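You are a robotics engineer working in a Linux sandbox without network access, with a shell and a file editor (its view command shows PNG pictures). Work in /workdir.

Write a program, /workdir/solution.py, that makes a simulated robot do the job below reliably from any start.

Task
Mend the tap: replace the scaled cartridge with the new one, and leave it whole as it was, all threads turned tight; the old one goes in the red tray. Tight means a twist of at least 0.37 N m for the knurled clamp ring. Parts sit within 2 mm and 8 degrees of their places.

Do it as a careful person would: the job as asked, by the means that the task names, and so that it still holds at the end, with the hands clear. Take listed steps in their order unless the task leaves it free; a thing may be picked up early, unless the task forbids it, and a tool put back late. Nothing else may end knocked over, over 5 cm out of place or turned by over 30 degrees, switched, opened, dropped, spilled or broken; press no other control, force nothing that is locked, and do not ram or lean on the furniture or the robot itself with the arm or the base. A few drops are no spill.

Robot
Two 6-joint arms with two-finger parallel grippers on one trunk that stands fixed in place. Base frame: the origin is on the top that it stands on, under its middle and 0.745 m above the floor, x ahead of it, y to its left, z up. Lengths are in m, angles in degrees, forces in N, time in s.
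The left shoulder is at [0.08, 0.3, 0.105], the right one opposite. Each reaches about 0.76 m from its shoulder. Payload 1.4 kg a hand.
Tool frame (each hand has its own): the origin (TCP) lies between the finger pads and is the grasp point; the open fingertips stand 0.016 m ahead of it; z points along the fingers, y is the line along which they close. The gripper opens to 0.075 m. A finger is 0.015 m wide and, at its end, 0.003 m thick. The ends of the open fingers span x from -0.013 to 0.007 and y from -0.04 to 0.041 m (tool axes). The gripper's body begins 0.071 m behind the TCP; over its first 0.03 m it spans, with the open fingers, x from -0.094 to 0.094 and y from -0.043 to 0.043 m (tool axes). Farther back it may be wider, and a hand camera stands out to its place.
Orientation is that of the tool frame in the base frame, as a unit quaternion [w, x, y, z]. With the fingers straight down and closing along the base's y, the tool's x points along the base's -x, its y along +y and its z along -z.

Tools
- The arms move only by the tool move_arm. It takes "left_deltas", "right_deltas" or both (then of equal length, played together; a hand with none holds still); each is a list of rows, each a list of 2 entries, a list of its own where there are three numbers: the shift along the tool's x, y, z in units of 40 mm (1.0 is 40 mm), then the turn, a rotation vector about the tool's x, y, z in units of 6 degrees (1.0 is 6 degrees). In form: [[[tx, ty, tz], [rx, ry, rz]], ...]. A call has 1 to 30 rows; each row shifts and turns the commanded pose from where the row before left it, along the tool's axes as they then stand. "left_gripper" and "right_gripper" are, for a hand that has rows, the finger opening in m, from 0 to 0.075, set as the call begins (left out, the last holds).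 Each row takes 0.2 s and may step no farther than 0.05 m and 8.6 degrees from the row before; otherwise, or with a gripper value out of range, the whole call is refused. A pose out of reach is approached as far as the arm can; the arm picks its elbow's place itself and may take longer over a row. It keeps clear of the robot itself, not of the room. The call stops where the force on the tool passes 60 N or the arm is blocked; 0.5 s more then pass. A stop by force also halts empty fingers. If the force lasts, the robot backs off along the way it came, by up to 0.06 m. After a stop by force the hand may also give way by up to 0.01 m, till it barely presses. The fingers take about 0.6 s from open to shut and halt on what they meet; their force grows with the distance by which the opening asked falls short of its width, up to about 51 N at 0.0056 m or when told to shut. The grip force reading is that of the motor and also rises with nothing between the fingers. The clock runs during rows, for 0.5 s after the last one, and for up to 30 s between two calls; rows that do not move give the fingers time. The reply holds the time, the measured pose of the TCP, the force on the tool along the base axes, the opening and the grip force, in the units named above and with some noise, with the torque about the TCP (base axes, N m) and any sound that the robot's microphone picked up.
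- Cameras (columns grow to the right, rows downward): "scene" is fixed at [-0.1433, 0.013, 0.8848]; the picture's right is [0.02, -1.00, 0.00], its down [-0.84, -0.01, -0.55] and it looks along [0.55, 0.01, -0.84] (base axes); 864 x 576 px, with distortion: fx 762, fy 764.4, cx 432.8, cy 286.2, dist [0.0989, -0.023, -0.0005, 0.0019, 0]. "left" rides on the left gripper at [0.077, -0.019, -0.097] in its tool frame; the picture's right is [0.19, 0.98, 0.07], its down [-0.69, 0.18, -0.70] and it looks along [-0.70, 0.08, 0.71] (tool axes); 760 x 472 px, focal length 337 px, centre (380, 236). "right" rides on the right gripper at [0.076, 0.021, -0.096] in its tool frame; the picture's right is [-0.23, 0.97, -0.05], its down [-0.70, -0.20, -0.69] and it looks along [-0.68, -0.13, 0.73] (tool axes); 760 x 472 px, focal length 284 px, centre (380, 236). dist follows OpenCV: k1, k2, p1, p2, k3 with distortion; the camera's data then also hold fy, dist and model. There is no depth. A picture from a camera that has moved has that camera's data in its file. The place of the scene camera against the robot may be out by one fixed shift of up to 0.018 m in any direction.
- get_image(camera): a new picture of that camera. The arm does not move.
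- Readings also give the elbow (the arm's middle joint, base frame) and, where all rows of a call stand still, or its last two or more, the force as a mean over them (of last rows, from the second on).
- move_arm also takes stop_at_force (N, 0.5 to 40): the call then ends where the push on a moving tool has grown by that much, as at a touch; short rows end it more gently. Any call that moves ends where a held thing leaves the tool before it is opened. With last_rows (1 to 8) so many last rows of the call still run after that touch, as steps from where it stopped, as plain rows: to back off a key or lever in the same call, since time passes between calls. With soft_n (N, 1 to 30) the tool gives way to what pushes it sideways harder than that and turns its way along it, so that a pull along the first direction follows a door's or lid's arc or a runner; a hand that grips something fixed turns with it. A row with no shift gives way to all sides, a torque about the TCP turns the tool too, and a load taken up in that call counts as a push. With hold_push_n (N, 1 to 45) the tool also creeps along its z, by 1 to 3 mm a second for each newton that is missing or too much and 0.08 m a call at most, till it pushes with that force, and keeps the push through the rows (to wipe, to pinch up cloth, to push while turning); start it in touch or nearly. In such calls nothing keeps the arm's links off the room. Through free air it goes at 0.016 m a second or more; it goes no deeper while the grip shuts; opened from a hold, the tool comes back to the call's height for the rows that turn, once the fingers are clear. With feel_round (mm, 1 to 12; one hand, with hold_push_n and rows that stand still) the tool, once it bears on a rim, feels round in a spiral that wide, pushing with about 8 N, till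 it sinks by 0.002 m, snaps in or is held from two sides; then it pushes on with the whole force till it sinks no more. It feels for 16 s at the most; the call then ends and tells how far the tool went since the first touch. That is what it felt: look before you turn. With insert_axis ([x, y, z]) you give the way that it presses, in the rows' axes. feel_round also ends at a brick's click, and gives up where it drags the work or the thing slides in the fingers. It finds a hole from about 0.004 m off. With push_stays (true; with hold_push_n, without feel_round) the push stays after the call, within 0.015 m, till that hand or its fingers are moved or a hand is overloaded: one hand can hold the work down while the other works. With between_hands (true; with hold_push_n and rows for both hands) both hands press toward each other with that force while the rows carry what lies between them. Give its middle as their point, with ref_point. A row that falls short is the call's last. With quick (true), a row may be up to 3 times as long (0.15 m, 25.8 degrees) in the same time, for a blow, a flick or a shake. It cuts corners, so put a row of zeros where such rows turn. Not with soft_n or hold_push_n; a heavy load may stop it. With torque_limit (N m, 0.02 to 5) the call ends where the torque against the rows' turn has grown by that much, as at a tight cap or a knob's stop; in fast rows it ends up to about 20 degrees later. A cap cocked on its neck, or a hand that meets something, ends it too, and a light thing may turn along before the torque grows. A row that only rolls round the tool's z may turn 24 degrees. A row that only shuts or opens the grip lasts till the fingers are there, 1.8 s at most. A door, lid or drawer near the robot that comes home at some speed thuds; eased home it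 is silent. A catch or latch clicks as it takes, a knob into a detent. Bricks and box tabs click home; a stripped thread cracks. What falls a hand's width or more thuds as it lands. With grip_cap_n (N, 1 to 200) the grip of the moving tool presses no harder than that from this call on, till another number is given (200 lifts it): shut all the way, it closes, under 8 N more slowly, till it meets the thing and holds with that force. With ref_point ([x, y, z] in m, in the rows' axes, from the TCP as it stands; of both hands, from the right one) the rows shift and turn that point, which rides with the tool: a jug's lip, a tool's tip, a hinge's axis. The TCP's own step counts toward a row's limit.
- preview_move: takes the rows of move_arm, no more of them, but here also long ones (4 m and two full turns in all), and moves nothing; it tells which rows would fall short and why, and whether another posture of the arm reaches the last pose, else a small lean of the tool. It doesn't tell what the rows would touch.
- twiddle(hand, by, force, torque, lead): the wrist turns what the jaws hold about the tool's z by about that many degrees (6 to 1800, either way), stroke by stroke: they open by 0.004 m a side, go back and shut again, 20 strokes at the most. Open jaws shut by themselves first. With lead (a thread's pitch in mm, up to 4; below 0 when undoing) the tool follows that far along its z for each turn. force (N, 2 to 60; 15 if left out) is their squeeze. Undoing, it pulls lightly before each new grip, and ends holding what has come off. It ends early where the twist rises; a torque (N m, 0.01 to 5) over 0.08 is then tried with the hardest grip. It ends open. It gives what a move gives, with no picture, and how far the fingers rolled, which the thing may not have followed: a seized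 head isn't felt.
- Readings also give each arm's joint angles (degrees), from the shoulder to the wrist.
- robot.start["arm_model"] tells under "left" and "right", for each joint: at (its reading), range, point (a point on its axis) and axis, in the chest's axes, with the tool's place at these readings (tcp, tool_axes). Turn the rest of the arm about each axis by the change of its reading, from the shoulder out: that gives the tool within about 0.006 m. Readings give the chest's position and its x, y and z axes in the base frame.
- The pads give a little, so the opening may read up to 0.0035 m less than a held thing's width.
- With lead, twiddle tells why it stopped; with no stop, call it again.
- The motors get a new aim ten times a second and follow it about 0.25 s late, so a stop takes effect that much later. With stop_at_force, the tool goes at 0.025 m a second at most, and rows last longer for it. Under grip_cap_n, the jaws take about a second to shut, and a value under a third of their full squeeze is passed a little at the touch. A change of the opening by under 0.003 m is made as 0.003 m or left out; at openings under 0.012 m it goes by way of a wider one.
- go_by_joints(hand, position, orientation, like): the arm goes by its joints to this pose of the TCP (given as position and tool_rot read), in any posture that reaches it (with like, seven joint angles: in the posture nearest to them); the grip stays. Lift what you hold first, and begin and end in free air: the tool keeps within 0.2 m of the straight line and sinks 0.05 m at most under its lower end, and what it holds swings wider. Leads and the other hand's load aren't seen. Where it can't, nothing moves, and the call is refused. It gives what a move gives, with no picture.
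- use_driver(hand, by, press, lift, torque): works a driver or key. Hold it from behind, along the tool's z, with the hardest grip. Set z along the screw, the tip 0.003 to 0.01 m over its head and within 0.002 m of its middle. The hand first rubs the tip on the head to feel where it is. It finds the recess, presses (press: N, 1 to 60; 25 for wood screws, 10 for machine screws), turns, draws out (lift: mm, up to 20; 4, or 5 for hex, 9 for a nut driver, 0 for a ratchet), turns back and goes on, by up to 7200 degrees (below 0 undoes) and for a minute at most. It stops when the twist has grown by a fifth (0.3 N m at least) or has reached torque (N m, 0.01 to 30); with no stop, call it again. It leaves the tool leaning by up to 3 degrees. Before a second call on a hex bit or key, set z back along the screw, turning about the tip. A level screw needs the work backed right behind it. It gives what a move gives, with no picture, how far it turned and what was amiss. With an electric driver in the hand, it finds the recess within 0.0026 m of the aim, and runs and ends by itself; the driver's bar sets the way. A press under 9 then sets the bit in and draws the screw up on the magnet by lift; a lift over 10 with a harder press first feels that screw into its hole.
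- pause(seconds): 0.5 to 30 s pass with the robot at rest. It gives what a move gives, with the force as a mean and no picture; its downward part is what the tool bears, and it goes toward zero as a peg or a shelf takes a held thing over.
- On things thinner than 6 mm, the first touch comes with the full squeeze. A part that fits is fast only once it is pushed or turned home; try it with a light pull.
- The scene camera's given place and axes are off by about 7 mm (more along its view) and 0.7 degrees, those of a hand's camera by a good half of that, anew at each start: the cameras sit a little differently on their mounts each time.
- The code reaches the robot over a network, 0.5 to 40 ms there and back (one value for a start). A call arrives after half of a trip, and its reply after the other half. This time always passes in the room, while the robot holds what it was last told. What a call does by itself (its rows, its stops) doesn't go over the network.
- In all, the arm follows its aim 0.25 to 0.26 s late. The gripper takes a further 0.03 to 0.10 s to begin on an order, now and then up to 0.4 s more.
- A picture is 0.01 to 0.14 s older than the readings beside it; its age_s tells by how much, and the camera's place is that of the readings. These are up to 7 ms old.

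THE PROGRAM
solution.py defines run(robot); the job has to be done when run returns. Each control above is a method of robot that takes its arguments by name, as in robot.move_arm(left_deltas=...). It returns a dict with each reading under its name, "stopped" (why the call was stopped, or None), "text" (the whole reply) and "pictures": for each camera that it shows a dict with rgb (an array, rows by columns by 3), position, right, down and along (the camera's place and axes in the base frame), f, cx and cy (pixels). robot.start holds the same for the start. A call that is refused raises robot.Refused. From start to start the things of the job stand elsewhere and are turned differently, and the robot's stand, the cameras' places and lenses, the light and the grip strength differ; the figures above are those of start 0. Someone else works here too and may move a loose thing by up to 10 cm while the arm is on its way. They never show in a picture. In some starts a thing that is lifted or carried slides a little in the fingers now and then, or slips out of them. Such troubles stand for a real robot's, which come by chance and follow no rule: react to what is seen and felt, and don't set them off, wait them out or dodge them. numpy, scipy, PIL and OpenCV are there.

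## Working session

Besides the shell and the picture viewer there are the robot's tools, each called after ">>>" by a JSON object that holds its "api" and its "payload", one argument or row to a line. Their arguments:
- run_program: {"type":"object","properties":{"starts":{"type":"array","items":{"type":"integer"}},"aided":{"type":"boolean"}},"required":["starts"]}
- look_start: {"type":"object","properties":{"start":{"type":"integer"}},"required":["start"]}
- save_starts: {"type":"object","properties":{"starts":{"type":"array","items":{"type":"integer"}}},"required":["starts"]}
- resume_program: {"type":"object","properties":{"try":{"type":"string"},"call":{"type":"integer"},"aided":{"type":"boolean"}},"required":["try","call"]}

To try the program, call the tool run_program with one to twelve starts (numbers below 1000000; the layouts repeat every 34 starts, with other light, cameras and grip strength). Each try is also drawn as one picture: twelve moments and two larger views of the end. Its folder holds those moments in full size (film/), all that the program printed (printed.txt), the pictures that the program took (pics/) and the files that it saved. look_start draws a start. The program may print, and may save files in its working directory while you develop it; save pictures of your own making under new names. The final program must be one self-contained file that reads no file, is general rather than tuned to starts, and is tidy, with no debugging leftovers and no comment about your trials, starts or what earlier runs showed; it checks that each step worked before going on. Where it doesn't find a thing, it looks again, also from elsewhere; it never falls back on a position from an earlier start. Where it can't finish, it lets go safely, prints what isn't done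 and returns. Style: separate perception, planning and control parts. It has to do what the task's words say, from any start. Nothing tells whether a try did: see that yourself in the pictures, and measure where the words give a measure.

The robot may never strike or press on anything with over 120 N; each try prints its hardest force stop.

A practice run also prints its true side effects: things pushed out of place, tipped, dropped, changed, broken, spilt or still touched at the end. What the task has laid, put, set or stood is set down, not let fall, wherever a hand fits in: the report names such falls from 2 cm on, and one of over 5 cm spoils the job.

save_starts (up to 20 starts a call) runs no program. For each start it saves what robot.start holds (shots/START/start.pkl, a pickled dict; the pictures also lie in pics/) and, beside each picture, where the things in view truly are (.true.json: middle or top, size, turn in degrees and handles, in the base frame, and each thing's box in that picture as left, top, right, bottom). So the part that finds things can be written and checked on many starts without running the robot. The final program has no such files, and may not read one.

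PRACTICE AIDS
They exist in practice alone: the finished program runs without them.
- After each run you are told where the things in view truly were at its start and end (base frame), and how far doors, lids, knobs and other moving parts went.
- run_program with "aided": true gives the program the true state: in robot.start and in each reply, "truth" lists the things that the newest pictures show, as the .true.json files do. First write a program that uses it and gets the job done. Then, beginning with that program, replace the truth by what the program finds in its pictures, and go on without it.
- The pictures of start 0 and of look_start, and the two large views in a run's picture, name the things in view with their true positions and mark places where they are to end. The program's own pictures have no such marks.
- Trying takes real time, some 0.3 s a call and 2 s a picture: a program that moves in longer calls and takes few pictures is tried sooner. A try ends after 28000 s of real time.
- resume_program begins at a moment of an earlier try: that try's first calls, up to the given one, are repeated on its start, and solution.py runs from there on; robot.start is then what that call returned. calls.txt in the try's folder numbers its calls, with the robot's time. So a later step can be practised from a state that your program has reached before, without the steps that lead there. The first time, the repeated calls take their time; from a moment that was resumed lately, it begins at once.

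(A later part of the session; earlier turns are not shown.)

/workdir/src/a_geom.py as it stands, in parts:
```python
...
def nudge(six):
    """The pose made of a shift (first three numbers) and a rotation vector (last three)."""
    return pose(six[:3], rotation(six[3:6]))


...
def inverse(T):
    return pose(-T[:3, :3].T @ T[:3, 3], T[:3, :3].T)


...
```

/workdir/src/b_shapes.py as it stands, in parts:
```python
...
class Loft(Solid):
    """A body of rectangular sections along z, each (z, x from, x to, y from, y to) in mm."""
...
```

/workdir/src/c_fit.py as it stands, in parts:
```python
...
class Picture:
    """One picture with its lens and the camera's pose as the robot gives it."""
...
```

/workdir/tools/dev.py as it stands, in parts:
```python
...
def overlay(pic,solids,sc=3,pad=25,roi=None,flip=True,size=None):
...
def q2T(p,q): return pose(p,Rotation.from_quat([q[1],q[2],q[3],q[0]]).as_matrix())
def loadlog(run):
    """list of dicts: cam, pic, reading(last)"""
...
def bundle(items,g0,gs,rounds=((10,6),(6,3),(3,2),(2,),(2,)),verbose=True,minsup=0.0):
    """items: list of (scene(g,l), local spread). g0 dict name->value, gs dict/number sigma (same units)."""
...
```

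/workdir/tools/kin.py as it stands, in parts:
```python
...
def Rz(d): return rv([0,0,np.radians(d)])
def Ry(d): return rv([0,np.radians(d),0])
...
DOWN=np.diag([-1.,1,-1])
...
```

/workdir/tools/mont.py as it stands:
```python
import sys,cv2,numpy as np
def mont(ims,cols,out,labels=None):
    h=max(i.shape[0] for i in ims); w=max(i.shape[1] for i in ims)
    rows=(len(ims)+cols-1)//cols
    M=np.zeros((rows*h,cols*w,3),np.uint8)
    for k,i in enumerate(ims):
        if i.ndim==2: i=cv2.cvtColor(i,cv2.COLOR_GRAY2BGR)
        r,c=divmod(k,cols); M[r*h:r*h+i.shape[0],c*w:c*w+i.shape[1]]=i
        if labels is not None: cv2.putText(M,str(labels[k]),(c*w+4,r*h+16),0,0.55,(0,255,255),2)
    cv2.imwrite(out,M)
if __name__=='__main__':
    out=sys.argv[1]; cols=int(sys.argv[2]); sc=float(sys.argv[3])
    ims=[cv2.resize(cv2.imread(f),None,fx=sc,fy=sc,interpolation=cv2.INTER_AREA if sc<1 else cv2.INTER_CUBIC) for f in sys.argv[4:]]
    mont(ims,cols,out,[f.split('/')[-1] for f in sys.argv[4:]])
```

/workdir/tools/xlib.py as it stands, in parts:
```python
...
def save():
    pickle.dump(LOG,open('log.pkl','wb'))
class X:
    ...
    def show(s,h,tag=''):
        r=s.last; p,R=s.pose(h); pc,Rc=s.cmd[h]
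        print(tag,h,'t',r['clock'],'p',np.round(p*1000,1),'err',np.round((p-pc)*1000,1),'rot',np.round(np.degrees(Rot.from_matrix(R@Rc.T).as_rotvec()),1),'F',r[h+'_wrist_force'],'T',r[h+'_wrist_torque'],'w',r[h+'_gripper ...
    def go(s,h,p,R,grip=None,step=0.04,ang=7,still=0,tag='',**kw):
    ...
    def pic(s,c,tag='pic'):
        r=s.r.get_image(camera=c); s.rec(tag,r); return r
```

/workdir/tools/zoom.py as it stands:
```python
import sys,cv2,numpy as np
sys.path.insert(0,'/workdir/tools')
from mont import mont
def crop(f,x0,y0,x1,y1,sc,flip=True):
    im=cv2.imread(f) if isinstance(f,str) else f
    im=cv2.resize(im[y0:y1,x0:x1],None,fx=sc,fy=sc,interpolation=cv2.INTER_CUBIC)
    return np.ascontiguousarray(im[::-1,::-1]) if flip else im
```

View /workdir/view/a.png

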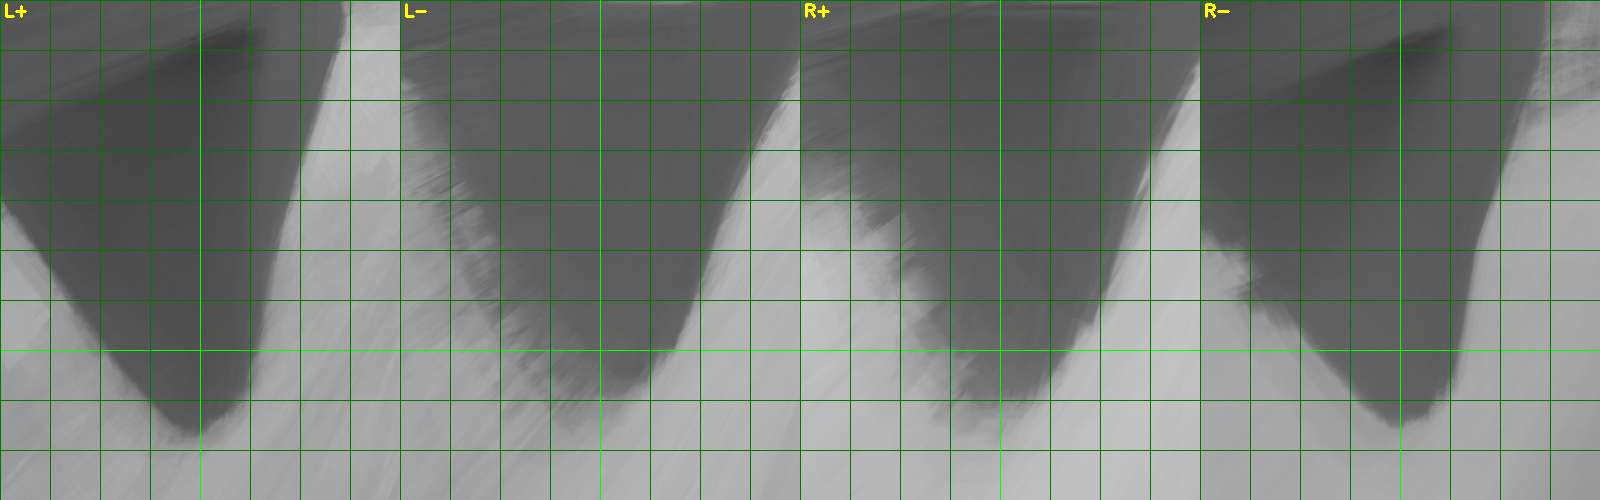

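```bash
cd /workdir
cat > ex.py <<'E'
def ori(az,tilt): return Rz(az)@Ry(-tilt)@DOWN
def run(robot):
    x=X(robot)
    T={t['name']:t for t in robot.start['truth']}
    c=np.array(T['lever plug']['centre']); c0=c-[0,0,0.167]
    az=np.degrees(np.arctan2(c[1]-0.3,c[0]-0.06)); azr=np.degrees(np.arctan2(c[1]+0.3,c[0]-0.06))
    u=Rz(az)[:,0]; ur=Rz(azr)[:,0]; Z=np.array([0,0,1.])
    x.go('left',[0.30,0.3,0.16],ori(0,5)); x.pic('left','fing')
    for w in (0.056,0.038,0.018,0.0):
        x.go('left',[0.30,0.3,0.16],ori(0,5),grip=w,still=3); x.pic('left','fing')
    x.go('left',[0.28,0.3,0.23],ori(0,22),grip=0.075); x.pic('left','tap')
    for d,z,da,t in ((0.13,0.22,0,20),(0.07,0.225,0,20),(0.10,0.225,30,25),(0.10,0.225,-30,25),(0.08,0.25,0,32),(0.10,0.22,0,18)):
        x.go('left',c0-Rz(az+da)[:,0]*d+Z*z,ori(az+da,t)); x.pic('left','tap')
    x.go('left',c0+Z*0.24,ori(az,30))
    x.go('right',[0.30,-0.3,0.2],ori(0,20)); x.pic('right','fing')
    for w in (0.04,0.0):
        x.go('right',[0.30,-0.3,0.2],ori(0,20),grip=w,still=3); x.pic('right','fing')
    for d,z,da,t in ((0.2,0.19,0,20),(0.15,0.18,0,30),(0.15,0.2,0,45),(0.15,0.2,-20,45)):
        x.go('right',c0-Rz(azr+da)[:,0]*d+Z*z,ori(azr+da,t),grip=0.075); x.pic('right','tap')
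    x.pic('scene')
    save()
E
cat tools/kin.py tools/xlib.py ex.py > solution.py
```

```text
(no output)
```

>>> {"api": "run_program", "payload": {
  "starts": [1,3,4,7,10,13],
  "aided": true
}}

```text
start 1: the program ran to its end; ended at 30 s after 40 calls; force stops 0; side effects: none; picture: runs/005_start1/film.png
truly, at the start (base frame, m): spare basin mixer middle [0.229, 0.077, 0.053], turned -103.0 degrees; new cartridge middle [0.17, 0.27, 0.031], turned 84.0 degrees; dome cover middle [0.26, 0.07, 0.113], turned -103.0 degrees; mixer lever middle [0.228, 0.078, 0.15], turned -103.0 degrees; lever plug middle [0.26, 0.07, 0.16], turned -103.0 degrees; mixer leaflet middle [0.527, 0.263, 0.125], turned -92.0 degrees; grey spares tray middle [0.267, 0.294, -0.001], turned -94.0 degrees; orange t-shirt middle [0.524, -0.137, 0.015], its own corners (two of the hem, then the upper outer ends) [[0.573, -0.112, -0.004], [0.52, -0.143, -0.006], [0.489, -0.077, -0.006], [0.572, -0.25, -0.006]], the middle of its top edge [0.48, -0.174, -0.005], 22% lying open; red tray middle [0.276, -0.106, 0.007], turned -90.0 degrees
truly, at the end (base frame, m): spare basin mixer middle [0.229, 0.077, 0.053], turned -103.0 degrees; new cartridge middle [0.17, 0.27, 0.031], turned 84.0 degrees; dome cover middle [0.26, 0.07, 0.113], turned -103.0 degrees; mixer lever middle [0.228, 0.078, 0.15], turned -103.0 degrees; lever plug middle [0.26, 0.07, 0.16], turned -103.0 degrees; scaled cartridge middle [0.258, 0.071, 0.113], turned -103.0 degrees; red tray middle [0.276, -0.106, 0.007], turned -90.0 degrees; grey spares tray middle [0.267, 0.294, -0.001], turned -94.0 degrees; mixer leaflet middle [0.527, 0.263, 0.125], turned -92.0 degrees; orange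 t-shirt middle [0.524, -0.137, 0.015], its own corners (two of the hem, then the upper outer ends) [[0.573, -0.112, -0.004], [0.52, -0.143, -0.006], [0.489, -0.077, -0.006], [0.572, -0.25, -0.006]], the middle of its top edge [0.48, -0.174, -0.005], 22% lying open
7] w 0.0743 0.0 q [48.7, -25.9, 0.0, 103.6, 82.3, 90.0, -0.3] stop None
 left t 11.8 p [210.9 125.1 216.4] err [-3.2  2.3 -1.6] rot [0.2 0.1 0.1] F [-2.3, 0.0, -0.8] T [0.06, 0.05, 0.05] w 0.0743 0.1 q [49.2, -13.7, 0.0, 95.1, 78.8, 90.1, 0.3] stop None
 left t 13.4 p [165.4 103.2 218. ] err [-0.   0.7  0. ] rot [-0.3 -0.1 -0.4] F [0.8, -0.3, 1.4] T [0.05, 0.03, -0.06] w 0.0743 0.0 q [67.7, -16.2, 0.0, 96.9, 81.7, 108.5, 45.5] stop None
 left t 15.9 p [239.1 167.2 215.7] err [-1.8 -1.  -2.3] rot [-0.2 -0.3  0.1] F [-0.9, 0.2, -4.1] T [-0.03, -0.02, -0.02] w 0.0743 0.1 q [30.8, -16.5, 0.0, 97.5, 81.3, 71.8, -45.2] stop None
 left t 17.5 p [207.8 130.7 240.4] err [ 0.3  0.3 -2.6] rot [ 0.4  0.2 -0.1] F [-0.5, 2.6, -2.4] T [0.03, -0.01, -0.07] w 0.0743 0.1 q [48.9, -23.5, 0.0, 98.6, 73.3, 89.9, -0.2] stop None
 left t 18.5 p [195.4 144.  215.2] err [ 1.  -1.5  2.2] rot [-0.4 -0.8 -0.2] F [-0.1, -0.4, -0.2] T [-0.04, -0.05, 0.02] w 0.0743 0.0 q [49.4, -17.8, 0.0, 98.2, 80.8, 90.4, 0.1] stop None
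 left t 19.7 p [258.2  70.  233.5] err [-1.8  0.   0.5] rot [0.2 0.4 0.4] F [1.3, -1.3, 2.3] T [0.04, 0.05, -0.01] w 0.0743 0.0 q [49.3, -6.4, 0.0, 87.7, 69.2, 90.2, 0.7] stop None
 right t 21.1 p [ 300.5 -301.4  199.7] err [ 0.5 -1.4 -0.3] rot [ 0. -0.  0.] F [1.6, 1.0, 1.8] T [-0.01, -0.01, -0.03] w 0.075 0.0 q [-0.4, -13.1, 0.0, 98.7, 74.4, 89.8, -0.3] stop None
 right t 22.6 p [ 299.8 -301.3  199. ] err [-0.2 -1.3 -1. ] rot [0.  0.1 0. ] F [1.6, -0.1, 0.9] T [0.02, -0.02, -0.02] w 0.0401 0.0 q [-0.4, -13.2, 0.0, 99.0, 74.4, 89.9, -0.4] stop None
 right t 24.2 p [ 299.8 -301.2  199. ] err [-0.2 -1.2 -1. ] rot [-0.   0.1  0.1] F [0.3, -0.3, -0.9] T [0.04, -0.01, -0.02] w 0.0 39.9 q [-0.3, -13.2, 0.0, 99.0, 74.4, 89.9, -0.4] stop None
 right t 26.6 p [ 162.9 -107.9  184.4] err [-2.  -2.   1.4] rot [-0.2  0.1 -0.4] F [0.0, -3.7, -2.5] T [0.06, -0.01, 0.04] w 0.0749 0.1 q [61.9, -18.6, 0.0, 106.2, 72.6, 90.3, 0.6] stop None
 right t 27.6 p [187.3 -62.1 176.1] err [-1.4 -0.1  3.1] rot [ 0.2  0.1 -0.1] F [1.1, 1.8, 1.6] T [-0.12, 0.0, 0.02] w 0.0749 0.0 q [61.8, -17.7, 0.0, 110.3, 57.2, 90.1, 0.5] stop None
 right t 28.8 p [188.6 -60.9 193. ] err [-0.1  1.1  0. ] rot [-0.4  0.3 -0.2] F [0.6, 1.9, 2.5] T [0.0, 0.02, -0.04] w 0.0749 0.0 q [61.8, -29.6, 0.0, 119.4, 45.7, 90.1, 0.3] stop None
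 right t 30.1 p [148.6 -30.2 192.7] err [ 0.8 -0.6 -0.3] rot [0.  0.1 0.1] F [1.4, -2.3, -3.1] T [0.06, 0.03, 0.05] w 0.0749 0.0 q [83.5, -21.7, 0.0, 113.9, 51.1, 118.0, 32.4] stop None

start 3: the program ran to its end; ended at 30 s after 40 calls; force stops 0; side effects: none; picture: runs/005_start3/film.png
truly, at the start (base frame, m): spare basin mixer middle [0.36, 0.126, 0.053], turned -84.0 degrees; new cartridge middle [0.24, 0.309, 0.031], turned -108.0 degrees; dome cover middle [0.392, 0.129, 0.114], turned -84.0 degrees; mixer lever middle [0.359, 0.126, 0.15], turned -84.0 degrees; lever plug middle [0.392, 0.129, 0.16], turned -84.0 degrees; red tray top [0.342, -0.089, -0.003], turned -94.0 degrees; grey spares tray middle [0.301, 0.375, -0.001], turned -87.0 degrees; mixer leaflet middle [0.589, 0.242, 0.126], turned -90.0 degrees; red tray middle [0.342, -0.089, 0.007], turned -94.0 degrees; orange t-shirt middle [0.559, -0.079, 0.015], its own corners (two of the hem, then the upper outer ends) [[0.61, -0.057, -0.004], [0.555, -0.085, -0.005], [0.528, -0.016, -0.006], [0.6, -0.195, -0.005]], the middle of its top edge [0.513, -0.113, -0.005], 22% lying open
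truly, at the end (base frame, m): spare basin mixer middle [0.36, 0.126, 0.053], turned -84.0 degrees; new cartridge middle [0.24, 0.309, 0.031], turned -108.0 degrees; dome cover middle [0.392, 0.129, 0.114], turned -84.0 degrees; mixer lever middle [0.359, 0.126, 0.15], turned -84.0 degrees; lever plug middle [0.392, 0.129, 0.16], turned -84.0 degrees; scaled cartridge middle [0.39, 0.129, 0.113], turned -84.0 degrees; red tray top [0.342, -0.089, -0.003], turned -94.0 degrees; red tray middle [0.342, -0.089, 0.007], turned -94.0 degrees; mixer leaflet middle [0.589, 0.242, 0.126], turned -90.0 degrees; orange t-shirt middle [0.559, -0.079, 0.015], its own corners (two of the hem, then the upper outer ends) [[0.61, -0.057, -0.004], [0.555, -0.085, -0.005], [0.528, -0.016, -0.006], [0.6, -0.195, -0.005]], the middle of its top edge [0.513, -0.113, -0.005], 22% lying open; grey spares tray middle [0.301, 0.375, -0.001], turned -87.0 degrees
.3, 0.5, -0.6] T [0.05, 0.03, 0.02] w 0.0748 0.2 q [27.0, -11.8, 0.0, 94.8, 77.1, 90.1, 0.1] stop None
 left t 11.5 p [327.8 163.3 217.6] err [-2.   2.2 -0.4] rot [ 0.  -0.1  0.3] F [-3.0, 0.9, -3.2] T [0.0, 0.0, 0.02] w 0.0748 0.1 q [27.1, 0.8, 0.0, 82.2, 76.9, 90.1, 0.1] stop None
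 left t 13.1 p [293.5 124.1 217.6] err [ 1.4 -0.1 -0.4] rot [-0.1  0.2 -0.3] F [2.1, -1.3, 1.5] T [0.05, 0.07, -0.03] w 0.0748 0.0 q [41.0, -2.1, 0.0, 85.4, 78.2, 106.7, 40.7] stop None
 left t 15.5 p [337.8 213.2 217.5] err [-0.1  0.1 -0.5] rot [-0.1 -0.   0.3] F [-2.6, -0.2, -2.8] T [0.03, -0.04, 0.03] w 0.0748 0.0 q [13.3, -2.7, 0.0, 86.0, 77.9, 73.0, -40.8] stop None
 left t 17.2 p [320.3 166.2 241.6] err [-0.6  0.6 -1.4] rot [ 0.   0.5 -0.2] F [-1.1, 1.1, -2.0] T [-0.01, -0.01, -0.07] w 0.0748 0.0 q [27.0, -9.9, 0.0, 89.3, 69.0, 89.6, -0.3] stop None
 left t 18.1 p [303.5 174.9 214.6] err [0.4 0.1 1.6] rot [-0.3 -0.6 -0.1] F [-2.7, 2.4, -3.1] T [-0.08, 0.0, -0.01] w 0.0748 0.0 q [27.2, -3.9, 0.0, 87.3, 78.0, 89.9, -0.1] stop None
 left t 19.3 p [389.2 130.1 232.2] err [-2.8  1.1 -0.8] rot [0.  0.3 0.2] F [-3.1, 0.6, -2.9] T [0.06, 0.06, 0.04] w 0.0748 0.0 q [27.2, 7.9, 0.0, 73.4, 69.0, 89.9, 0.2] stop None
 right t 20.7 p [ 301.7 -299.3  198.8] err [ 1.7  0.7 -1.2] rot [0.  0.1 0. ] F [4.2, 0.7, 2.3] T [-0.03, 0.01, -0.05] w 0.075 0.1 q [0.2, -12.8, 0.0, 98.8, 74.2, 90.1, 0.1] stop None
 right t 22.3 p [ 301.2 -300.   198.3] err [ 1.2  0.  -1.7] rot [-0.1  0.3 -0. ] F [0.9, 1.1, 0.4] T [0.0, -0.05, -0.05] w 0.04 0.2 q [0.1, -12.9, 0.0, 98.9, 74.3, 90.1, 0.1] stop None
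 right t 23.9 p [ 300.  -300.   198.8] err [ 0.   0.  -1.2] rot [-0.2 -0.   0.1] F [0.1, 0.7, 0.0] T [-0.02, 0.01, -0.01] w 0.0 42.5 q [0.2, -13.3, 0.0, 99.1, 74.2, 90.2, 0.1] stop None
 right t 26.0 p [268.3 -33.7 182.1] err [-1.3 -4.5 -0.9] rot [-0.5  0.2 -0.6] F [0.9, 1.4, 0.7] T [-0.06, 0.01, -0.06] w 0.075 0.0 q [52.0, 7.3, 0.0, 83.5, 69.6, 90.2, 0.2] stop None
 right t 27.1 p [299.9  10.1 173.1] err [-0.3 -0.3  0.1] rot [-0.1  0.  -0.2] F [2.1, 3.6, 2.7] T [-0.02, 0.07, -0.04] w 0.075 0.1 q [52.3, 8.9, 0.0, 86.3, 54.8, 90.1, 0.2] stop None
 right t 28.3 p [300.8  10.8 191.8] err [ 0.6  0.4 -1.2] rot [-0.1  0.4 -0.3] F [2.1, 1.9, 1.0] T [-0.05, 0.03, 0.03] w 0.075 0.1 q [52.2, -3.4, 0.0, 101.4, 37.3, 90.0, 0.3] stop None
 right t 29.4 p [265.3  48.9 192.2] err [ 0.1 -0.  -0.8] rot [ 0.1 -0.   0.2] F [-0.6, -4.0, -2.9] T [0.06, 0.02, 0.09] w 0.075 0.1 q [66.3, 2.5, 0.0, 94.7, 42.9, 113.1, 25.3] stop None

start 4: the program ran to its end; ended at 29 s after 40 calls; force stops 0; side effects: none; picture: runs/005_start4/film.png
truly, at the start (base frame, m): spare basin mixer middle [0.257, 0.004, 0.056], turned -133.0 degrees; new cartridge middle [0.331, 0.178, 0.034], turned -121.0 degrees; dome cover middle [0.28, -0.018, 0.117], turned -133.0 degrees; mixer lever middle [0.256, 0.005, 0.153], turned -133.0 degrees; lever plug middle [0.28, -0.018, 0.163], turned -133.0 degrees; red tray top [0.17, -0.161, 0.0], turned -142.0 degrees; orange t-shirt middle [0.307, -0.302, 0.018], its own corners (two of the hem, then the upper outer ends) [[0.36, -0.319, -0.001], [0.3, -0.304, -0.002], [0.324, -0.235, -0.003], [0.262, -0.417, -0.002]], the middle of its top edge [0.25, -0.298, -0.002], 22% lying open; grey spares tray middle [0.412, 0.184, 0.002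], turned -110.0 degrees; red tray middle [0.17, -0.161, 0.01], turned -142.0 degrees; mixer leaflet middle [0.551, -0.08, 0.129], turned -134.0 degrees
truly, at the end (base frame, m): spare basin mixer middle [0.257, 0.004, 0.056], turned -133.0 degrees; new cartridge middle [0.331, 0.178, 0.034], turned -121.0 degrees; dome cover middle [0.28, -0.018, 0.117], turned -133.0 degrees; mixer lever middle [0.256, 0.005, 0.153], turned -133.0 degrees; lever plug middle [0.28, -0.018, 0.163], turned -133.0 degrees; scaled cartridge middle [0.279, -0.017, 0.116], turned -133.0 degrees; red tray top [0.17, -0.161, 0.0], turned -142.0 degrees; red tray middle [0.17, -0.161, 0.01], turned -142.0 degrees; mixer leaflet middle [0.551, -0.08, 0.129], turned -134.0 degrees; orange t-shirt middle [0.307, -0.302, 0.018], its own corners (two of the hem, then the upper outer ends) [[0.36, -0.319, -0.001], [0.3, -0.304, -0.002], [0.324, -0.235, -0.003], [0.262, -0.417, -0.002]], the middle of its top edge [0.25, -0.298, -0.002], 22% lying open; grey spares tray middle [0.412, 0.184, 0.002], turned -110.0 degrees
 T [0.02, 0.07, -0.03] w 0.0749 0.1 q [55.4, -9.1, 0.0, 91.8, 77.4, 90.2, 0.4] stop None
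 left t 11.5 p [239.   41.8 221.5] err [-1.2  2.2  0.5] rot [-0.4 -0.3  0.1] F [-1.7, 2.0, -2.5] T [-0.03, 0.0, 0.03] w 0.0749 0.1 q [55.3, 3.7, 0.0, 78.3, 77.5, 90.1, 0.1] stop None
 left t 13.0 p [191.3  23.9 220. ] err [ 1.7 -0.9 -1. ] rot [-0.2  0.3 -0.1] F [0.6, -1.5, 0.7] T [-0.04, 0.06, -0.06] w 0.0749 0.0 q [68.3, 0.7, 0.0, 82.0, 78.3, 106.4, 40.2] stop None
 left t 15.4 p [269.9  81.5 220.7] err [-1.9 -0.2 -0.3] rot [-0.1  0.1  0. ] F [-2.5, 0.8, -2.7] T [0.0, -0.07, 0.04] w 0.0749 0.0 q [42.1, 0.1, 0.0, 82.5, 78.5, 73.1, -40.2] stop None
 left t 16.9 p [235.3  48.5 245.3] err [ 0.8  0.7 -0.7] rot [-0.   0.4 -0.1] F [2.3, -1.4, 2.0] T [-0.02, 0.06, -0.05] w 0.0749 0.1 q [54.9, -6.8, 0.0, 85.8, 69.3, 89.4, -0.4] stop None
 left t 17.9 p [224.   64.9 217.5] err [0.9 0.7 1.5] rot [-0.3 -0.   0.1] F [1.1, -2.3, 2.4] T [0.02, 0.05, 0.05] w 0.0749 0.0 q [55.0, -0.5, 0.0, 83.3, 79.0, 89.8, -0.1] stop None
 left t 19.1 p [279.9 -16.1 237.1] err [-0.1  1.9  1.1] rot [0.3 0.2 0.4] F [-3.1, 3.7, -3.2] T [0.04, 0.01, 0.02] w 0.0749 0.0 q [55.2, 12.0, 0.0, 67.3, 71.1, 90.0, 0.1] stop None
 right t 20.4 p [ 299.2 -297.8  197.6] err [-0.8  2.2 -2.4] rot [0.1 0.8 0.2] F [1.6, -0.7, 1.5] T [0.01, 0.06, 0.05] w 0.0749 0.1 q [0.5, -12.8, 0.0, 98.9, 74.7, 90.0, 0.3] stop None
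 right t 21.9 p [ 299.5 -299.5  198.5] err [-0.5  0.5 -1.5] rot [0.1 0.4 0. ] F [0.5, -0.5, -0.3] T [0.0, 0.02, -0.01] w 0.04 0.0 q [0.1, -13.0, 0.0, 98.9, 74.5, 89.9, 0.1] stop None
 right t 23.5 p [ 299.6 -299.3  199. ] err [-0.4  0.7 -1. ] rot [-0.   0.2  0.1] F [0.2, -0.6, 0.4] T [-0.01, 0.02, -0.02] w 0.0 38.3 q [0.2, -13.2, 0.0, 98.9, 74.5, 90.1, 0.1] stop None
 right t 25.6 p [ 157.8 -174.8  187.4] err [0.8 0.9 1.4] rot [ 0.2 -0.1 -0.1] F [0.9, -0.9, -0.4] T [0.04, -0.02, 0.07] w 0.0749 0.0 q [52.1, -31.0, 0.0, 112.1, 78.6, 90.1, 0.1] stop None
 right t 26.5 p [ 186.5 -135.9  178.4] err [-1.2  0.4  2.4] rot [ 0.   0.3 -0.3] F [-0.4, -1.0, 2.3] T [-0.05, 0.1, -0.02] w 0.0749 0.1 q [52.3, -30.6, 0.0, 116.7, 64.0, 90.1, 0.6] stop None
 right t 27.7 p [ 186.3 -135.6  197.1] err [-1.4  0.7  1.1] rot [-0.1  0.4 -0.1] F [2.2, -0.9, 2.5] T [-0.07, 0.07, 0.02] w 0.0749 0.0 q [52.6, -43.3, 0.0, 123.3, 55.3, 90.3, 0.6] stop None
 right t 28.8 p [152.9 -98.2 194.2] err [ 0.1 -0.6 -1.8] rot [0.1 0.1 0.1] F [2.0, -0.9, -1.4] T [0.05, 0.01, 0.04] w 0.0749 0.0 q [82.6, -32.8, 0.0, 118.4, 61.8, 122.9, 40.7] stop None

start 7: the program ran to its end; ended at 29 s after 40 calls; force stops 0; side effects: none; picture: runs/005_start7/film.png
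truly, at the start (base frame, m): spare basin mixer middle [0.332, 0.11, 0.051], turned -99.0 degrees; new cartridge middle [0.264, 0.315, 0.029], turned 122.0 degrees; dome cover middle [0.364, 0.105, 0.112], turned -99.0 degrees; mixer lever middle [0.331, 0.11, 0.148], turned -99.0 degrees; lever plug middle [0.364, 0.105, 0.158], turned -99.0 degrees; red tray top [0.388, -0.069, -0.005], turned -76.0 degrees; grey spares tray middle [0.351, 0.36, -0.003], turned -92.0 degrees; mixer leaflet middle [0.608, 0.337, 0.124], turned -93.0 degrees; red tray middle [0.388, -0.069, 0.005], turned -76.0 degrees; orange t-shirt middle [0.579, -0.089, 0.013], its own corners (two of the hem, then the upper outer ends) [[0.631, -0.069, -0.006], [0.575, -0.095, -0.007], [0.551, -0.025, -0.008], [0.615, -0.207, -0.007]], the middle of its top edge [0.531, -0.121, -0.007], 22% lying open
truly, at the end (base frame, m): spare basin mixer middle [0.332, 0.11, 0.051], turned -99.0 degrees; new cartridge middle [0.264, 0.315, 0.029], turned 122.0 degrees; dome cover middle [0.364, 0.105, 0.112], turned -99.0 degrees; mixer lever middle [0.331, 0.11, 0.148], turned -99.0 degrees; lever plug middle [0.364, 0.105, 0.158], turned -99.0 degrees; scaled cartridge middle [0.363, 0.105, 0.111], turned -99.0 degrees; red tray top [0.388, -0.069, -0.005], turned -76.0 degrees; red tray middle [0.388, -0.069, 0.005], turned -76.0 degrees; grey spares tray middle [0.351, 0.36, -0.003], turned -92.0 degrees; orange t-shirt middle [0.579, -0.089, 0.013], its own corners (two of the hem, then the upper outer ends) [[0.631, -0.069, -0.006], [0.575, -0.095, -0.007], [0.551, -0.025, -0.008], [0.615, -0.207, -0.007]], the middle of its top edge [0.531, -0.121, -0.007], 22% lying open; mixer leaflet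 middle [0.608, 0.337, 0.124], turned -93.0 degrees
 -0.01, 0.03] w 0.0749 0.1 q [33.1, -14.2, 0.0, 96.7, 77.8, 90.3, 0.9] stop None
 left t 11.3 p [300.7 141.8 217.9] err [-4.4 -1.   1.9] rot [0.3 0.3 0.2] F [-2.8, 1.7, -4.0] T [-0.03, -0.02, -0.06] w 0.0749 0.1 q [33.4, -1.6, 0.0, 84.4, 77.5, 90.4, 0.9] stop None
 left t 12.9 p [265.  107.9 215.8] err [ 0.9 -1.8 -0.2] rot [-0.3 -0.1 -0.2] F [1.6, -0.8, 1.6] T [-0.03, 0.02, -0.08] w 0.0749 0.0 q [47.4, -5.0, 0.0, 88.5, 77.8, 107.1, 41.8] stop None
 left t 15.3 p [318.  192.9 216.4] err [-0.1 -0.9  0.4] rot [ 0.3 -0.2  0.1] F [-2.5, -1.3, -1.6] T [-0.02, 0.0, 0.1] w 0.0749 0.1 q [18.4, -5.1, 0.0, 88.4, 78.1, 73.2, -41.4] stop None
 left t 16.8 p [296.3 147.3 240.3] err [-0.4 -0.9 -0.7] rot [ 0.1  0.4 -0.1] F [3.0, -0.5, 2.5] T [0.03, 0.03, -0.06] w 0.0749 0.1 q [32.8, -12.3, 0.0, 91.4, 69.3, 90.0, 0.2] stop None
 left t 17.8 p [279.8 157.2 211.3] err [-0.  -1.8  0.3] rot [-0.3 -0.5 -0. ] F [0.1, 1.9, -0.9] T [-0.04, -0.06, -0.02] w 0.0749 0.1 q [33.1, -6.5, 0.0, 90.3, 77.6, 90.2, 0.4] stop None
 left t 19.0 p [360.8 104.7 232.6] err [-3.2 -0.3  1.6] rot [ 0.1  0.3 -0. ] F [-3.8, 0.9, -3.7] T [-0.02, -0.02, 0.0] w 0.0749 0.0 q [33.0, 5.3, 0.0, 76.3, 68.7, 90.1, 0.3] stop None
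 right t 20.4 p [ 300.5 -300.7  199.8] err [ 0.5 -0.7 -0.2] rot [-0.1 -0.  -0. ] F [1.9, 0.9, 3.3] T [0.04, -0.02, -0.04] w 0.0749 0.1 q [-0.1, -13.2, 0.0, 98.8, 74.3, 90.1, -0.1] stop None
 right t 21.9 p [ 300.2 -301.   199.2] err [ 0.2 -1.  -0.8] rot [-0.1  0.1 -0. ] F [1.1, 0.7, 0.3] T [0.0, 0.04, -0.03] w 0.04 0.0 q [-0.2, -13.2, 0.0, 98.9, 74.3, 90.0, -0.2] stop None
 right t 23.5 p [ 300.2 -300.8  199.2] err [ 0.2 -0.8 -0.8] rot [-0.1  0.1 -0. ] F [0.9, 0.5, 0.8] T [0.03, -0.02, -0.02] w 0.0 40.1 q [-0.1, -13.2, 0.0, 98.9, 74.3, 90.1, -0.1] stop None
 right t 25.8 p [243.6 -58.7 180.1] err [-0.3 -3.7 -0.9] rot [-0.2 -0.  -0.5] F [-2.3, -0.9, -1.8] T [-0.04, 0.0, -0.07] w 0.0749 0.1 q [52.8, -0.7, 0.0, 92.5, 68.4, 90.2, 0.1] stop None
 right t 26.8 p [273.4 -15.  173.3] err [-0.6 -0.   2.3] rot [-0.1  0.1 -0.2] F [0.2, 0.7, -0.2] T [-0.05, 0.05, 0.01] w 0.0749 0.0 q [53.2, 1.0, 0.0, 94.9, 54.2, 90.1, 0.4] stop None
 right t 28.0 p [273.9 -14.9 192.2] err [-0.1  0.1  1.2] rot [-0.2  0.3 -0.3] F [1.4, 1.8, 1.8] T [-0.06, 0.05, 0.01] w 0.0749 0.1 q [53.1, -11.3, 0.0, 108.3, 38.3, 90.1, 0.3] stop None
 right t 29.2 p [238.6  24.3 191.4] err [0.2 1.2 0.4] rot [-0.2 -0.4  0.1] F [0.5, -4.3, -2.6] T [0.03, -0.03, 0.05] w 0.0749 0.1 q [69.2, -4.5, 0.0, 101.6, 43.8, 114.8, 26.8] stop None

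start 10: the program ran to its end; ended at 30 s after 40 calls; force stops 0; side effects: none; picture: runs/005_start10/film.png
truly, at the start (base frame, m): spare basin mixer middle [0.236, 0.049, 0.051], turned -91.0 degrees; new cartridge middle [0.251, 0.216, 0.029], turned -26.0 degrees; dome cover middle [0.268, 0.048, 0.112], turned -91.0 degrees; mixer lever middle [0.235, 0.049, 0.148], turned -91.0 degrees; lever plug middle [0.268, 0.048, 0.158], turned -91.0 degrees; red tray top [0.321, -0.14, -0.005], turned -76.0 degrees; mixer leaflet middle [0.557, 0.28, 0.124], turned -90.0 degrees; grey spares tray middle [0.301, 0.268, -0.003], turned -86.0 degrees; red tray middle [0.321, -0.14, 0.005], turned -76.0 degrees; orange t-shirt middle [0.558, -0.159, 0.013], its own corners (two of the hem, then the upper outer ends) [[0.608, -0.135, -0.006], [0.554, -0.165, -0.007], [0.525, -0.097, -0.008], [0.604, -0.273, -0.007]], the middle of its top edge [0.513, -0.194, -0.007], 22% lying open
truly, at the end (base frame, m): spare basin mixer middle [0.236, 0.049, 0.051], turned -91.0 degrees; new cartridge middle [0.251, 0.216, 0.029], turned -26.0 degrees; dome cover middle [0.268, 0.048, 0.112], turned -91.0 degrees; mixer lever middle [0.235, 0.049, 0.148], turned -91.0 degrees; lever plug middle [0.268, 0.048, 0.158], turned -91.0 degrees; scaled cartridge middle [0.267, 0.048, 0.111], turned -91.0 degrees; red tray top [0.321, -0.14, -0.005], turned -76.0 degrees; red tray middle [0.321, -0.14, 0.005], turned -76.0 degrees; grey spares tray middle [0.301, 0.268, -0.003], turned -86.0 degrees; mixer leaflet middle [0.557, 0.28, 0.124], turned -90.0 degrees; orange t-shirt middle [0.558, -0.159, 0.013], its own corners (two of the hem, then the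 upper outer ends) [[0.608, -0.135, -0.006], [0.554, -0.165, -0.007], [0.525, -0.097, -0.008], [0.604, -0.273, -0.007]], the middle of its top edge [0.513, -0.194, -0.007], 22% lying open
 w 0.075 0.1 q [50.1, -21.3, 0.0, 101.2, 79.9, 90.0, 0.1] stop None
 left t 11.7 p [221.  103.1 215.5] err [-2.4  1.1 -0.5] rot [-0.1  0.1 -0. ] F [-2.0, 2.7, -3.5] T [-0.01, -0.03, -0.05] w 0.075 0.0 q [50.6, -9.2, 0.0, 91.9, 77.2, 89.9, 0.1] stop None
 left t 13.3 p [175.8  80.7 216.1] err [ 1.5 -2.3  0.1] rot [-0.5  0.1 -0.1] F [0.4, 0.0, 0.9] T [-0.02, -0.02, -0.05] w 0.075 0.0 q [67.1, -11.6, 0.0, 93.9, 79.5, 107.6, 43.8] stop None
 left t 15.7 p [251.3 146.8 215.1] err [-0.1  0.2 -0.9] rot [ 0.3 -0.1  0. ] F [-1.2, -0.3, -1.2] T [0.02, -0.04, 0.03] w 0.075 0.1 q [33.8, -11.8, 0.0, 94.3, 79.9, 72.5, -43.9] stop None
 left t 17.2 p [217.6 111.6 238.7] err [ 0.5  1.9 -2.3] rot [ 0.4  0.5 -0.4] F [-0.6, 2.2, -3.8] T [0.0, -0.04, -0.05] w 0.075 0.0 q [49.8, -19.3, 0.0, 96.5, 71.4, 89.3, -0.8] stop None
 left t 18.2 p [203.5 126.6 211.3] err [-0.8  1.5  0.3] rot [-0.5  0.1 -0.2] F [0.0, 1.2, 0.3] T [-0.02, 0.0, -0.02] w 0.075 0.0 q [50.1, -13.9, 0.0, 96.3, 79.4, 89.5, -0.4] stop None
 left t 19.4 p [265.9  48.9 228.2] err [-2.1  0.9 -2.8] rot [ 0.5  0.2 -0.3] F [-2.2, 3.1, -4.0] T [0.06, 0.01, -0.04] w 0.075 0.0 q [50.7, -2.3, 0.0, 85.2, 67.7, 90.1, -0.1] stop None
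 right t 20.7 p [ 301.4 -300.1  203. ] err [ 1.4 -0.1  3. ] rot [ 0.1 -0.1  0.1] F [-1.9, -0.1, -1.4] T [-0.01, -0.03, -0.03] w 0.075 0.0 q [-0.1, -12.8, 0.0, 97.7, 75.0, 89.8, -0.1] stop None
 right t 22.3 p [ 299.9 -300.1  202.3] err [-0.1 -0.1  2.3] rot [ 0.1 -0.   0.1] F [0.6, 0.3, 0.8] T [-0.04, 0.0, 0.01] w 0.04 0.0 q [-0.1, -13.1, 0.0, 98.1, 75.0, 89.9, -0.1] stop None
 right t 24.0 p [ 299.9 -300.2  202.3] err [-0.1 -0.2  2.3] rot [ 0.1 -0.   0. ] F [0.8, 0.7, 1.2] T [0.01, -0.04, 0.01] w 0.0 39.5 q [-0.1, -13.1, 0.0, 98.1, 75.0, 89.9, -0.1] stop None
 right t 26.4 p [ 164.1 -125.9  180.4] err [-1.3 -2.2 -0.6] rot [ 0.1 -0.1 -0.1] F [0.7, -0.1, 2.5] T [-0.05, 0.03, -0.01] w 0.075 0.1 q [59.2, -22.3, 0.0, 109.5, 72.7, 90.0, 0.2] stop None
 right t 27.5 p [188.6 -80.9 171.1] err [-2.4 -0.1  0.1] rot [ 0.1  0.1 -0.2] F [1.1, 2.2, 3.5] T [-0.04, 0.07, 0.01] w 0.075 0.1 q [59.6, -21.2, 0.0, 113.5, 57.6, 90.2, 0.6] stop None
 right t 28.6 p [189.8 -81.1 190.6] err [-1.2 -0.3 -0.4] rot [-0.2  0.2 -0.1] F [1.7, -0.4, 1.6] T [-0.05, 0.04, 0.01] w 0.075 0.1 q [59.3, -33.6, 0.0, 121.8, 47.1, 90.1, 0.4] stop None
 right t 29.8 p [151.4 -46.9 189.9] err [-0.2 -0.2 -1.1] rot [ 0.2 -0.1 -0. ] F [1.8, -2.3, -3.9] T [0.05, -0.02, 0.06] w 0.075 0.1 q [83.1, -24.7, 0.0, 116.3, 52.5, 119.4, 34.2] stop None

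start 13: the program ran to its end; ended at 30 s after 40 calls; force stops 0; side effects: none; picture: runs/005_start13/film.png
truly, at the start (base frame, m): spare basin mixer middle [0.281, 0.102, 0.057], turned -94.0 degrees; new cartridge middle [0.263, 0.301, 0.035], turned -44.0 degrees; dome cover middle [0.313, 0.099, 0.118], turned -94.0 degrees; mixer lever middle [0.28, 0.102, 0.154], turned -94.0 degrees; lever plug middle [0.313, 0.099, 0.164], turned -94.0 degrees; red tray top [0.367, -0.102, 0.001], turned -79.0 degrees; grey spares tray middle [0.316, 0.326, 0.003], turned -101.0 degrees; mixer leaflet middle [0.608, 0.271, 0.13], turned -84.0 degrees; red tray middle [0.367, -0.102, 0.011], turned -79.0 degrees; orange t-shirt middle [0.603, -0.081, 0.019], its own corners (two of the hem, then the upper outer ends) [[0.651, -0.054, 0.0], [0.6, -0.088, -0.001], [0.565, -0.023, -0.002], [0.657, -0.192, -0.001]], the middle of its top edge [0.561, -0.121, -0.001], 22% lying open
truly, at the end (base frame, m): spare basin mixer middle [0.281, 0.102, 0.057], turned -94.0 degrees; new cartridge middle [0.263, 0.301, 0.035], turned -44.0 degrees; dome cover middle [0.313, 0.099, 0.118], turned -94.0 degrees; mixer lever middle [0.28, 0.102, 0.154], turned -94.0 degrees; lever plug middle [0.313, 0.099, 0.164], turned -94.0 degrees; scaled cartridge middle [0.312, 0.099, 0.117], turned -94.0 degrees; red tray top [0.367, -0.102, 0.001], turned -79.0 degrees; red tray middle [0.367, -0.102, 0.011], turned -79.0 degrees; grey spares tray middle [0.316, 0.326, 0.003], turned -101.0 degrees; mixer leaflet middle [0.608, 0.271, 0.13], turned -84.0 degrees; orange t-shirt middle [0.603, -0.081, 0.019], its own corners (two of the hem, then the upper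 outer ends) [[0.651, -0.054, 0.0], [0.6, -0.088, -0.001], [0.565, -0.023, -0.002], [0.657, -0.192, -0.001]], the middle of its top edge [0.561, -0.121, -0.001], 22% lying open
 0.06, -0.03] w 0.0749 0.1 q [38.2, -21.9, 0.0, 100.1, 81.5, 89.9, -0.3] stop None
 left t 11.4 p [255.7 143.7 220.4] err [-2.5  1.2 -1.6] rot [0.1 0.1 0. ] F [-1.7, 0.8, -2.3] T [0.0, 0.02, 0.03] w 0.0749 0.0 q [38.6, -9.4, 0.0, 90.8, 78.7, 90.1, 0.2] stop None
 left t 12.9 p [216.5 113.4 222.1] err [ 2.4 -0.3  0.1] rot [-0.1 -0.2 -0.1] F [0.5, 0.9, -0.2] T [-0.08, 0.04, -0.07] w 0.0749 0.0 q [55.3, -11.9, 0.0, 92.7, 81.2, 108.0, 43.8] stop None
 left t 15.3 p [276.2 190.5 221.3] err [-0.1 -1.5 -0.7] rot [ 0.1 -0.5  0.1] F [-3.4, 0.6, -3.9] T [0.06, -0.06, 0.07] w 0.0749 0.0 q [21.9, -12.3, 0.0, 93.2, 81.0, 72.5, -43.8] stop None
 left t 16.9 p [250.7 149.2 245.5] err [ 0.3  0.4 -1.5] rot [ 0.3  0.3 -0.1] F [0.3, 0.8, -1.9] T [-0.02, 0.01, -0.03] w 0.0749 0.1 q [38.3, -19.3, 0.0, 94.9, 72.9, 89.9, -0.3] stop None
 left t 17.9 p [236.3 161.  218.6] err [ 1.6 -0.2  1.6] rot [-0.3 -0.4 -0.1] F [-0.6, -0.3, -0.2] T [0.03, -0.01, 0.02] w 0.0749 0.0 q [38.4, -13.7, 0.0, 94.4, 80.7, 90.0, -0.2] stop None
 left t 19.2 p [309.3  99.1 235.3] err [-3.7  0.1 -1.7] rot [ 0.3  0.4 -0.1] F [1.1, -0.1, 1.9] T [0.03, 0.06, -0.05] w 0.0749 0.0 q [38.9, -2.7, 0.0, 83.7, 69.5, 90.2, 0.4] stop None
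 right t 20.7 p [ 300.8 -298.9  197.9] err [ 0.8  1.1 -2.1] rot [0.  0.3 0. ] F [1.7, 0.1, 3.0] T [-0.04, 0.04, -0.03] w 0.0749 0.0 q [0.3, -12.9, 0.0, 99.0, 74.3, 90.1, 0.3] stop None
 right t 22.2 p [ 300.6 -298.7  197.9] err [ 0.6  1.3 -2.1] rot [0.1 0.2 0. ] F [0.7, 0.8, 1.2] T [0.02, -0.01, -0.06] w 0.04 0.0 q [0.3, -13.1, 0.0, 99.2, 74.1, 90.0, 0.3] stop None
 right t 23.8 p [ 300.3 -299.   197.8] err [ 0.3  1.  -2.2] rot [0.  0.3 0. ] F [-0.4, 0.1, -0.6] T [-0.01, -0.01, -0.02] w 0.0 44.0 q [0.2, -13.1, 0.0, 99.2, 74.2, 90.0, 0.2] stop None
 right t 26.2 p [206.1 -73.  184.1] err [ 0.2 -3.1 -2.9] rot [-0.5  0.2 -0.4] F [-1.2, -3.9, -2.9] T [-0.04, 0.02, 0.0] w 0.0749 0.3 q [57.3, -7.4, 0.0, 97.7, 70.2, 90.2, 0.1] stop None
 right t 27.2 p [233.1 -27.9 179.2] err [ 0.4 -0.2  2.2] rot [-0.2 -0.1 -0.3] F [-0.6, -0.9, 0.6] T [-0.03, 0.0, -0.02] w 0.0749 0.1 q [57.8, -6.0, 0.0, 100.2, 56.0, 90.5, 0.3] stop None
 right t 28.3 p [233.1 -28.1 196.5] err [ 0.4 -0.4 -0.5] rot [-0.6 -0.1 -0.3] F [0.8, 2.7, 1.5] T [-0.05, 0.05, -0.02] w 0.0749 0.1 q [57.8, -18.4, 0.0, 112.4, 41.4, 90.6, 0.1] stop None
 right t 29.5 p [195.    7.2 195.7] err [ 0.8 -0.2 -1.3] rot [ 0.1 -0.1  0.2] F [0.6, -3.0, -3.6] T [0.07, 0.0, 0.06] w 0.0749 0.2 q [75.3, -11.6, 0.0, 106.5, 46.5, 115.5, 28.5] stop None
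```

```bash
cd /workdir
sed -i "s/        print(tag,h,'t'/        say(tag,h,'t'/; s/^LOG=\[\]/LOG=[]\ndef say(*a): print(*a,file=open('say.txt','a'))/" tools/xlib.py
cat > /tmp/t1.py <<'E'
exec(open('/workdir/tools/dev.py').read())
MIR=np.diag([1.,-1,1,1])
def fingers(w,g,h):
    Z=[-40,g['z1'],g['z2'],g['zt']]
    a=[(z,g[f'a{k}'],g[f'b{k}'],w/2+g[f'd{k}'],w/2+g[f't{k}']) for k,z in enumerate(Z)]
    b=[(z,-g[f'b{k}'],-g[f'a{k}'],-w/2-g[f'u{k}'],-w/2-g[f'd{k}']) for k,z in enumerate(Z)]
    if h=='right': a,b=[[(z,x0,x1,-y1,-y0) for z,x0,x1,y0,y1 in f] for f in (a,b)]
    cnt=[14]*4+[10]*4+[6]*4+[0]*4+[3,2,3,2]
    return [Loft(a,colour='dark',counts=cnt),Loft(b,colour='dark',counts=cnt)]
g0=dict(zt=14,z1=-15,z2=3)
for k,(a,b,t,u) in enumerate([(-32,9,13,12),(-19,6,6,6),(-10,4,3.5,3.5),(-4,3,2.5,2.5)]):
    g0.update({f'a{k}':a,f'b{k}':b,f't{k}':t,f'u{k}':u,f'd{k}':0})
items=[];keep=[]
def add(V,h):
    M=inverse(V[0][0].given)@V[0][1]
    items.append((lambda g,l:[(P,[(f,nudge(l)@M) for f in fingers(w,g,h)]) for P,_,w in V],[3*MM]*3+[0.3*DEG]*3)); keep.append(V)
for s in (1,3,4,7,10,13):
    O,L=loadlog(f'005_start{s}/')
    for h in ('left','right'):
        add([(o['pic'],o['tool'],o['read'][h+'_gripper_width']*1000) for o in O if o['cam']==h and o['tag']=='fing'],h)
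for s in range(14,40):
  for h in ('left','right'):
    d=pickle.load(open(f'/workdir/shots/{s}/start.pkl','rb'))
    add([(Picture(d['pictures'][h]),q2T(d[h+'_position'],d[h+'_tool_rot']),75)],h)
gs={'*':3,'z1':.01,'z2':.01}; gs.update({f'd{k}':0.7 for k in range(4)})
g,loc=bundle(items,g0,gs,rounds=((20,14,8),(14,8),(10,6),(6,4),(4,3),(3,2),(2,),(2,)))
loc=np.array(loc); print(loc.mean(0)*1000,loc.std(0)*1000)
pickle.dump((g,loc),open('/tmp/fing.pkl','wb'))
ims=[]
for i,k in ((2,0),(2,2),(2,4),(3,0)):
    P=keep[i][k][0];P.rgb=255*(P.rgb/255)**0.6
    ims.append(overlay(*items[i][0](g,loc[i])[k],size=750 if k==0 else 420))
mont([ims[0],np.hstack([cv2.resize(i,(375,420)) for i in ims[1:3]]),ims[3]],2,'/workdir/view/a.png')
E
time python3 /tmp/t1.py
```

```text
Traceback (most recent call last):
  File "/tmp/t1.py", line 18, in <module>
    O,L=loadlog(f'005_start{s}/')
        ~~~~~~~^^^^^^^^^^^^^^^^^^
  File "<string>", line 21, in loadlog
IndexError: list index out of range

real	0m0.303s
user	0m0.453s
sys	0m0.032s
```

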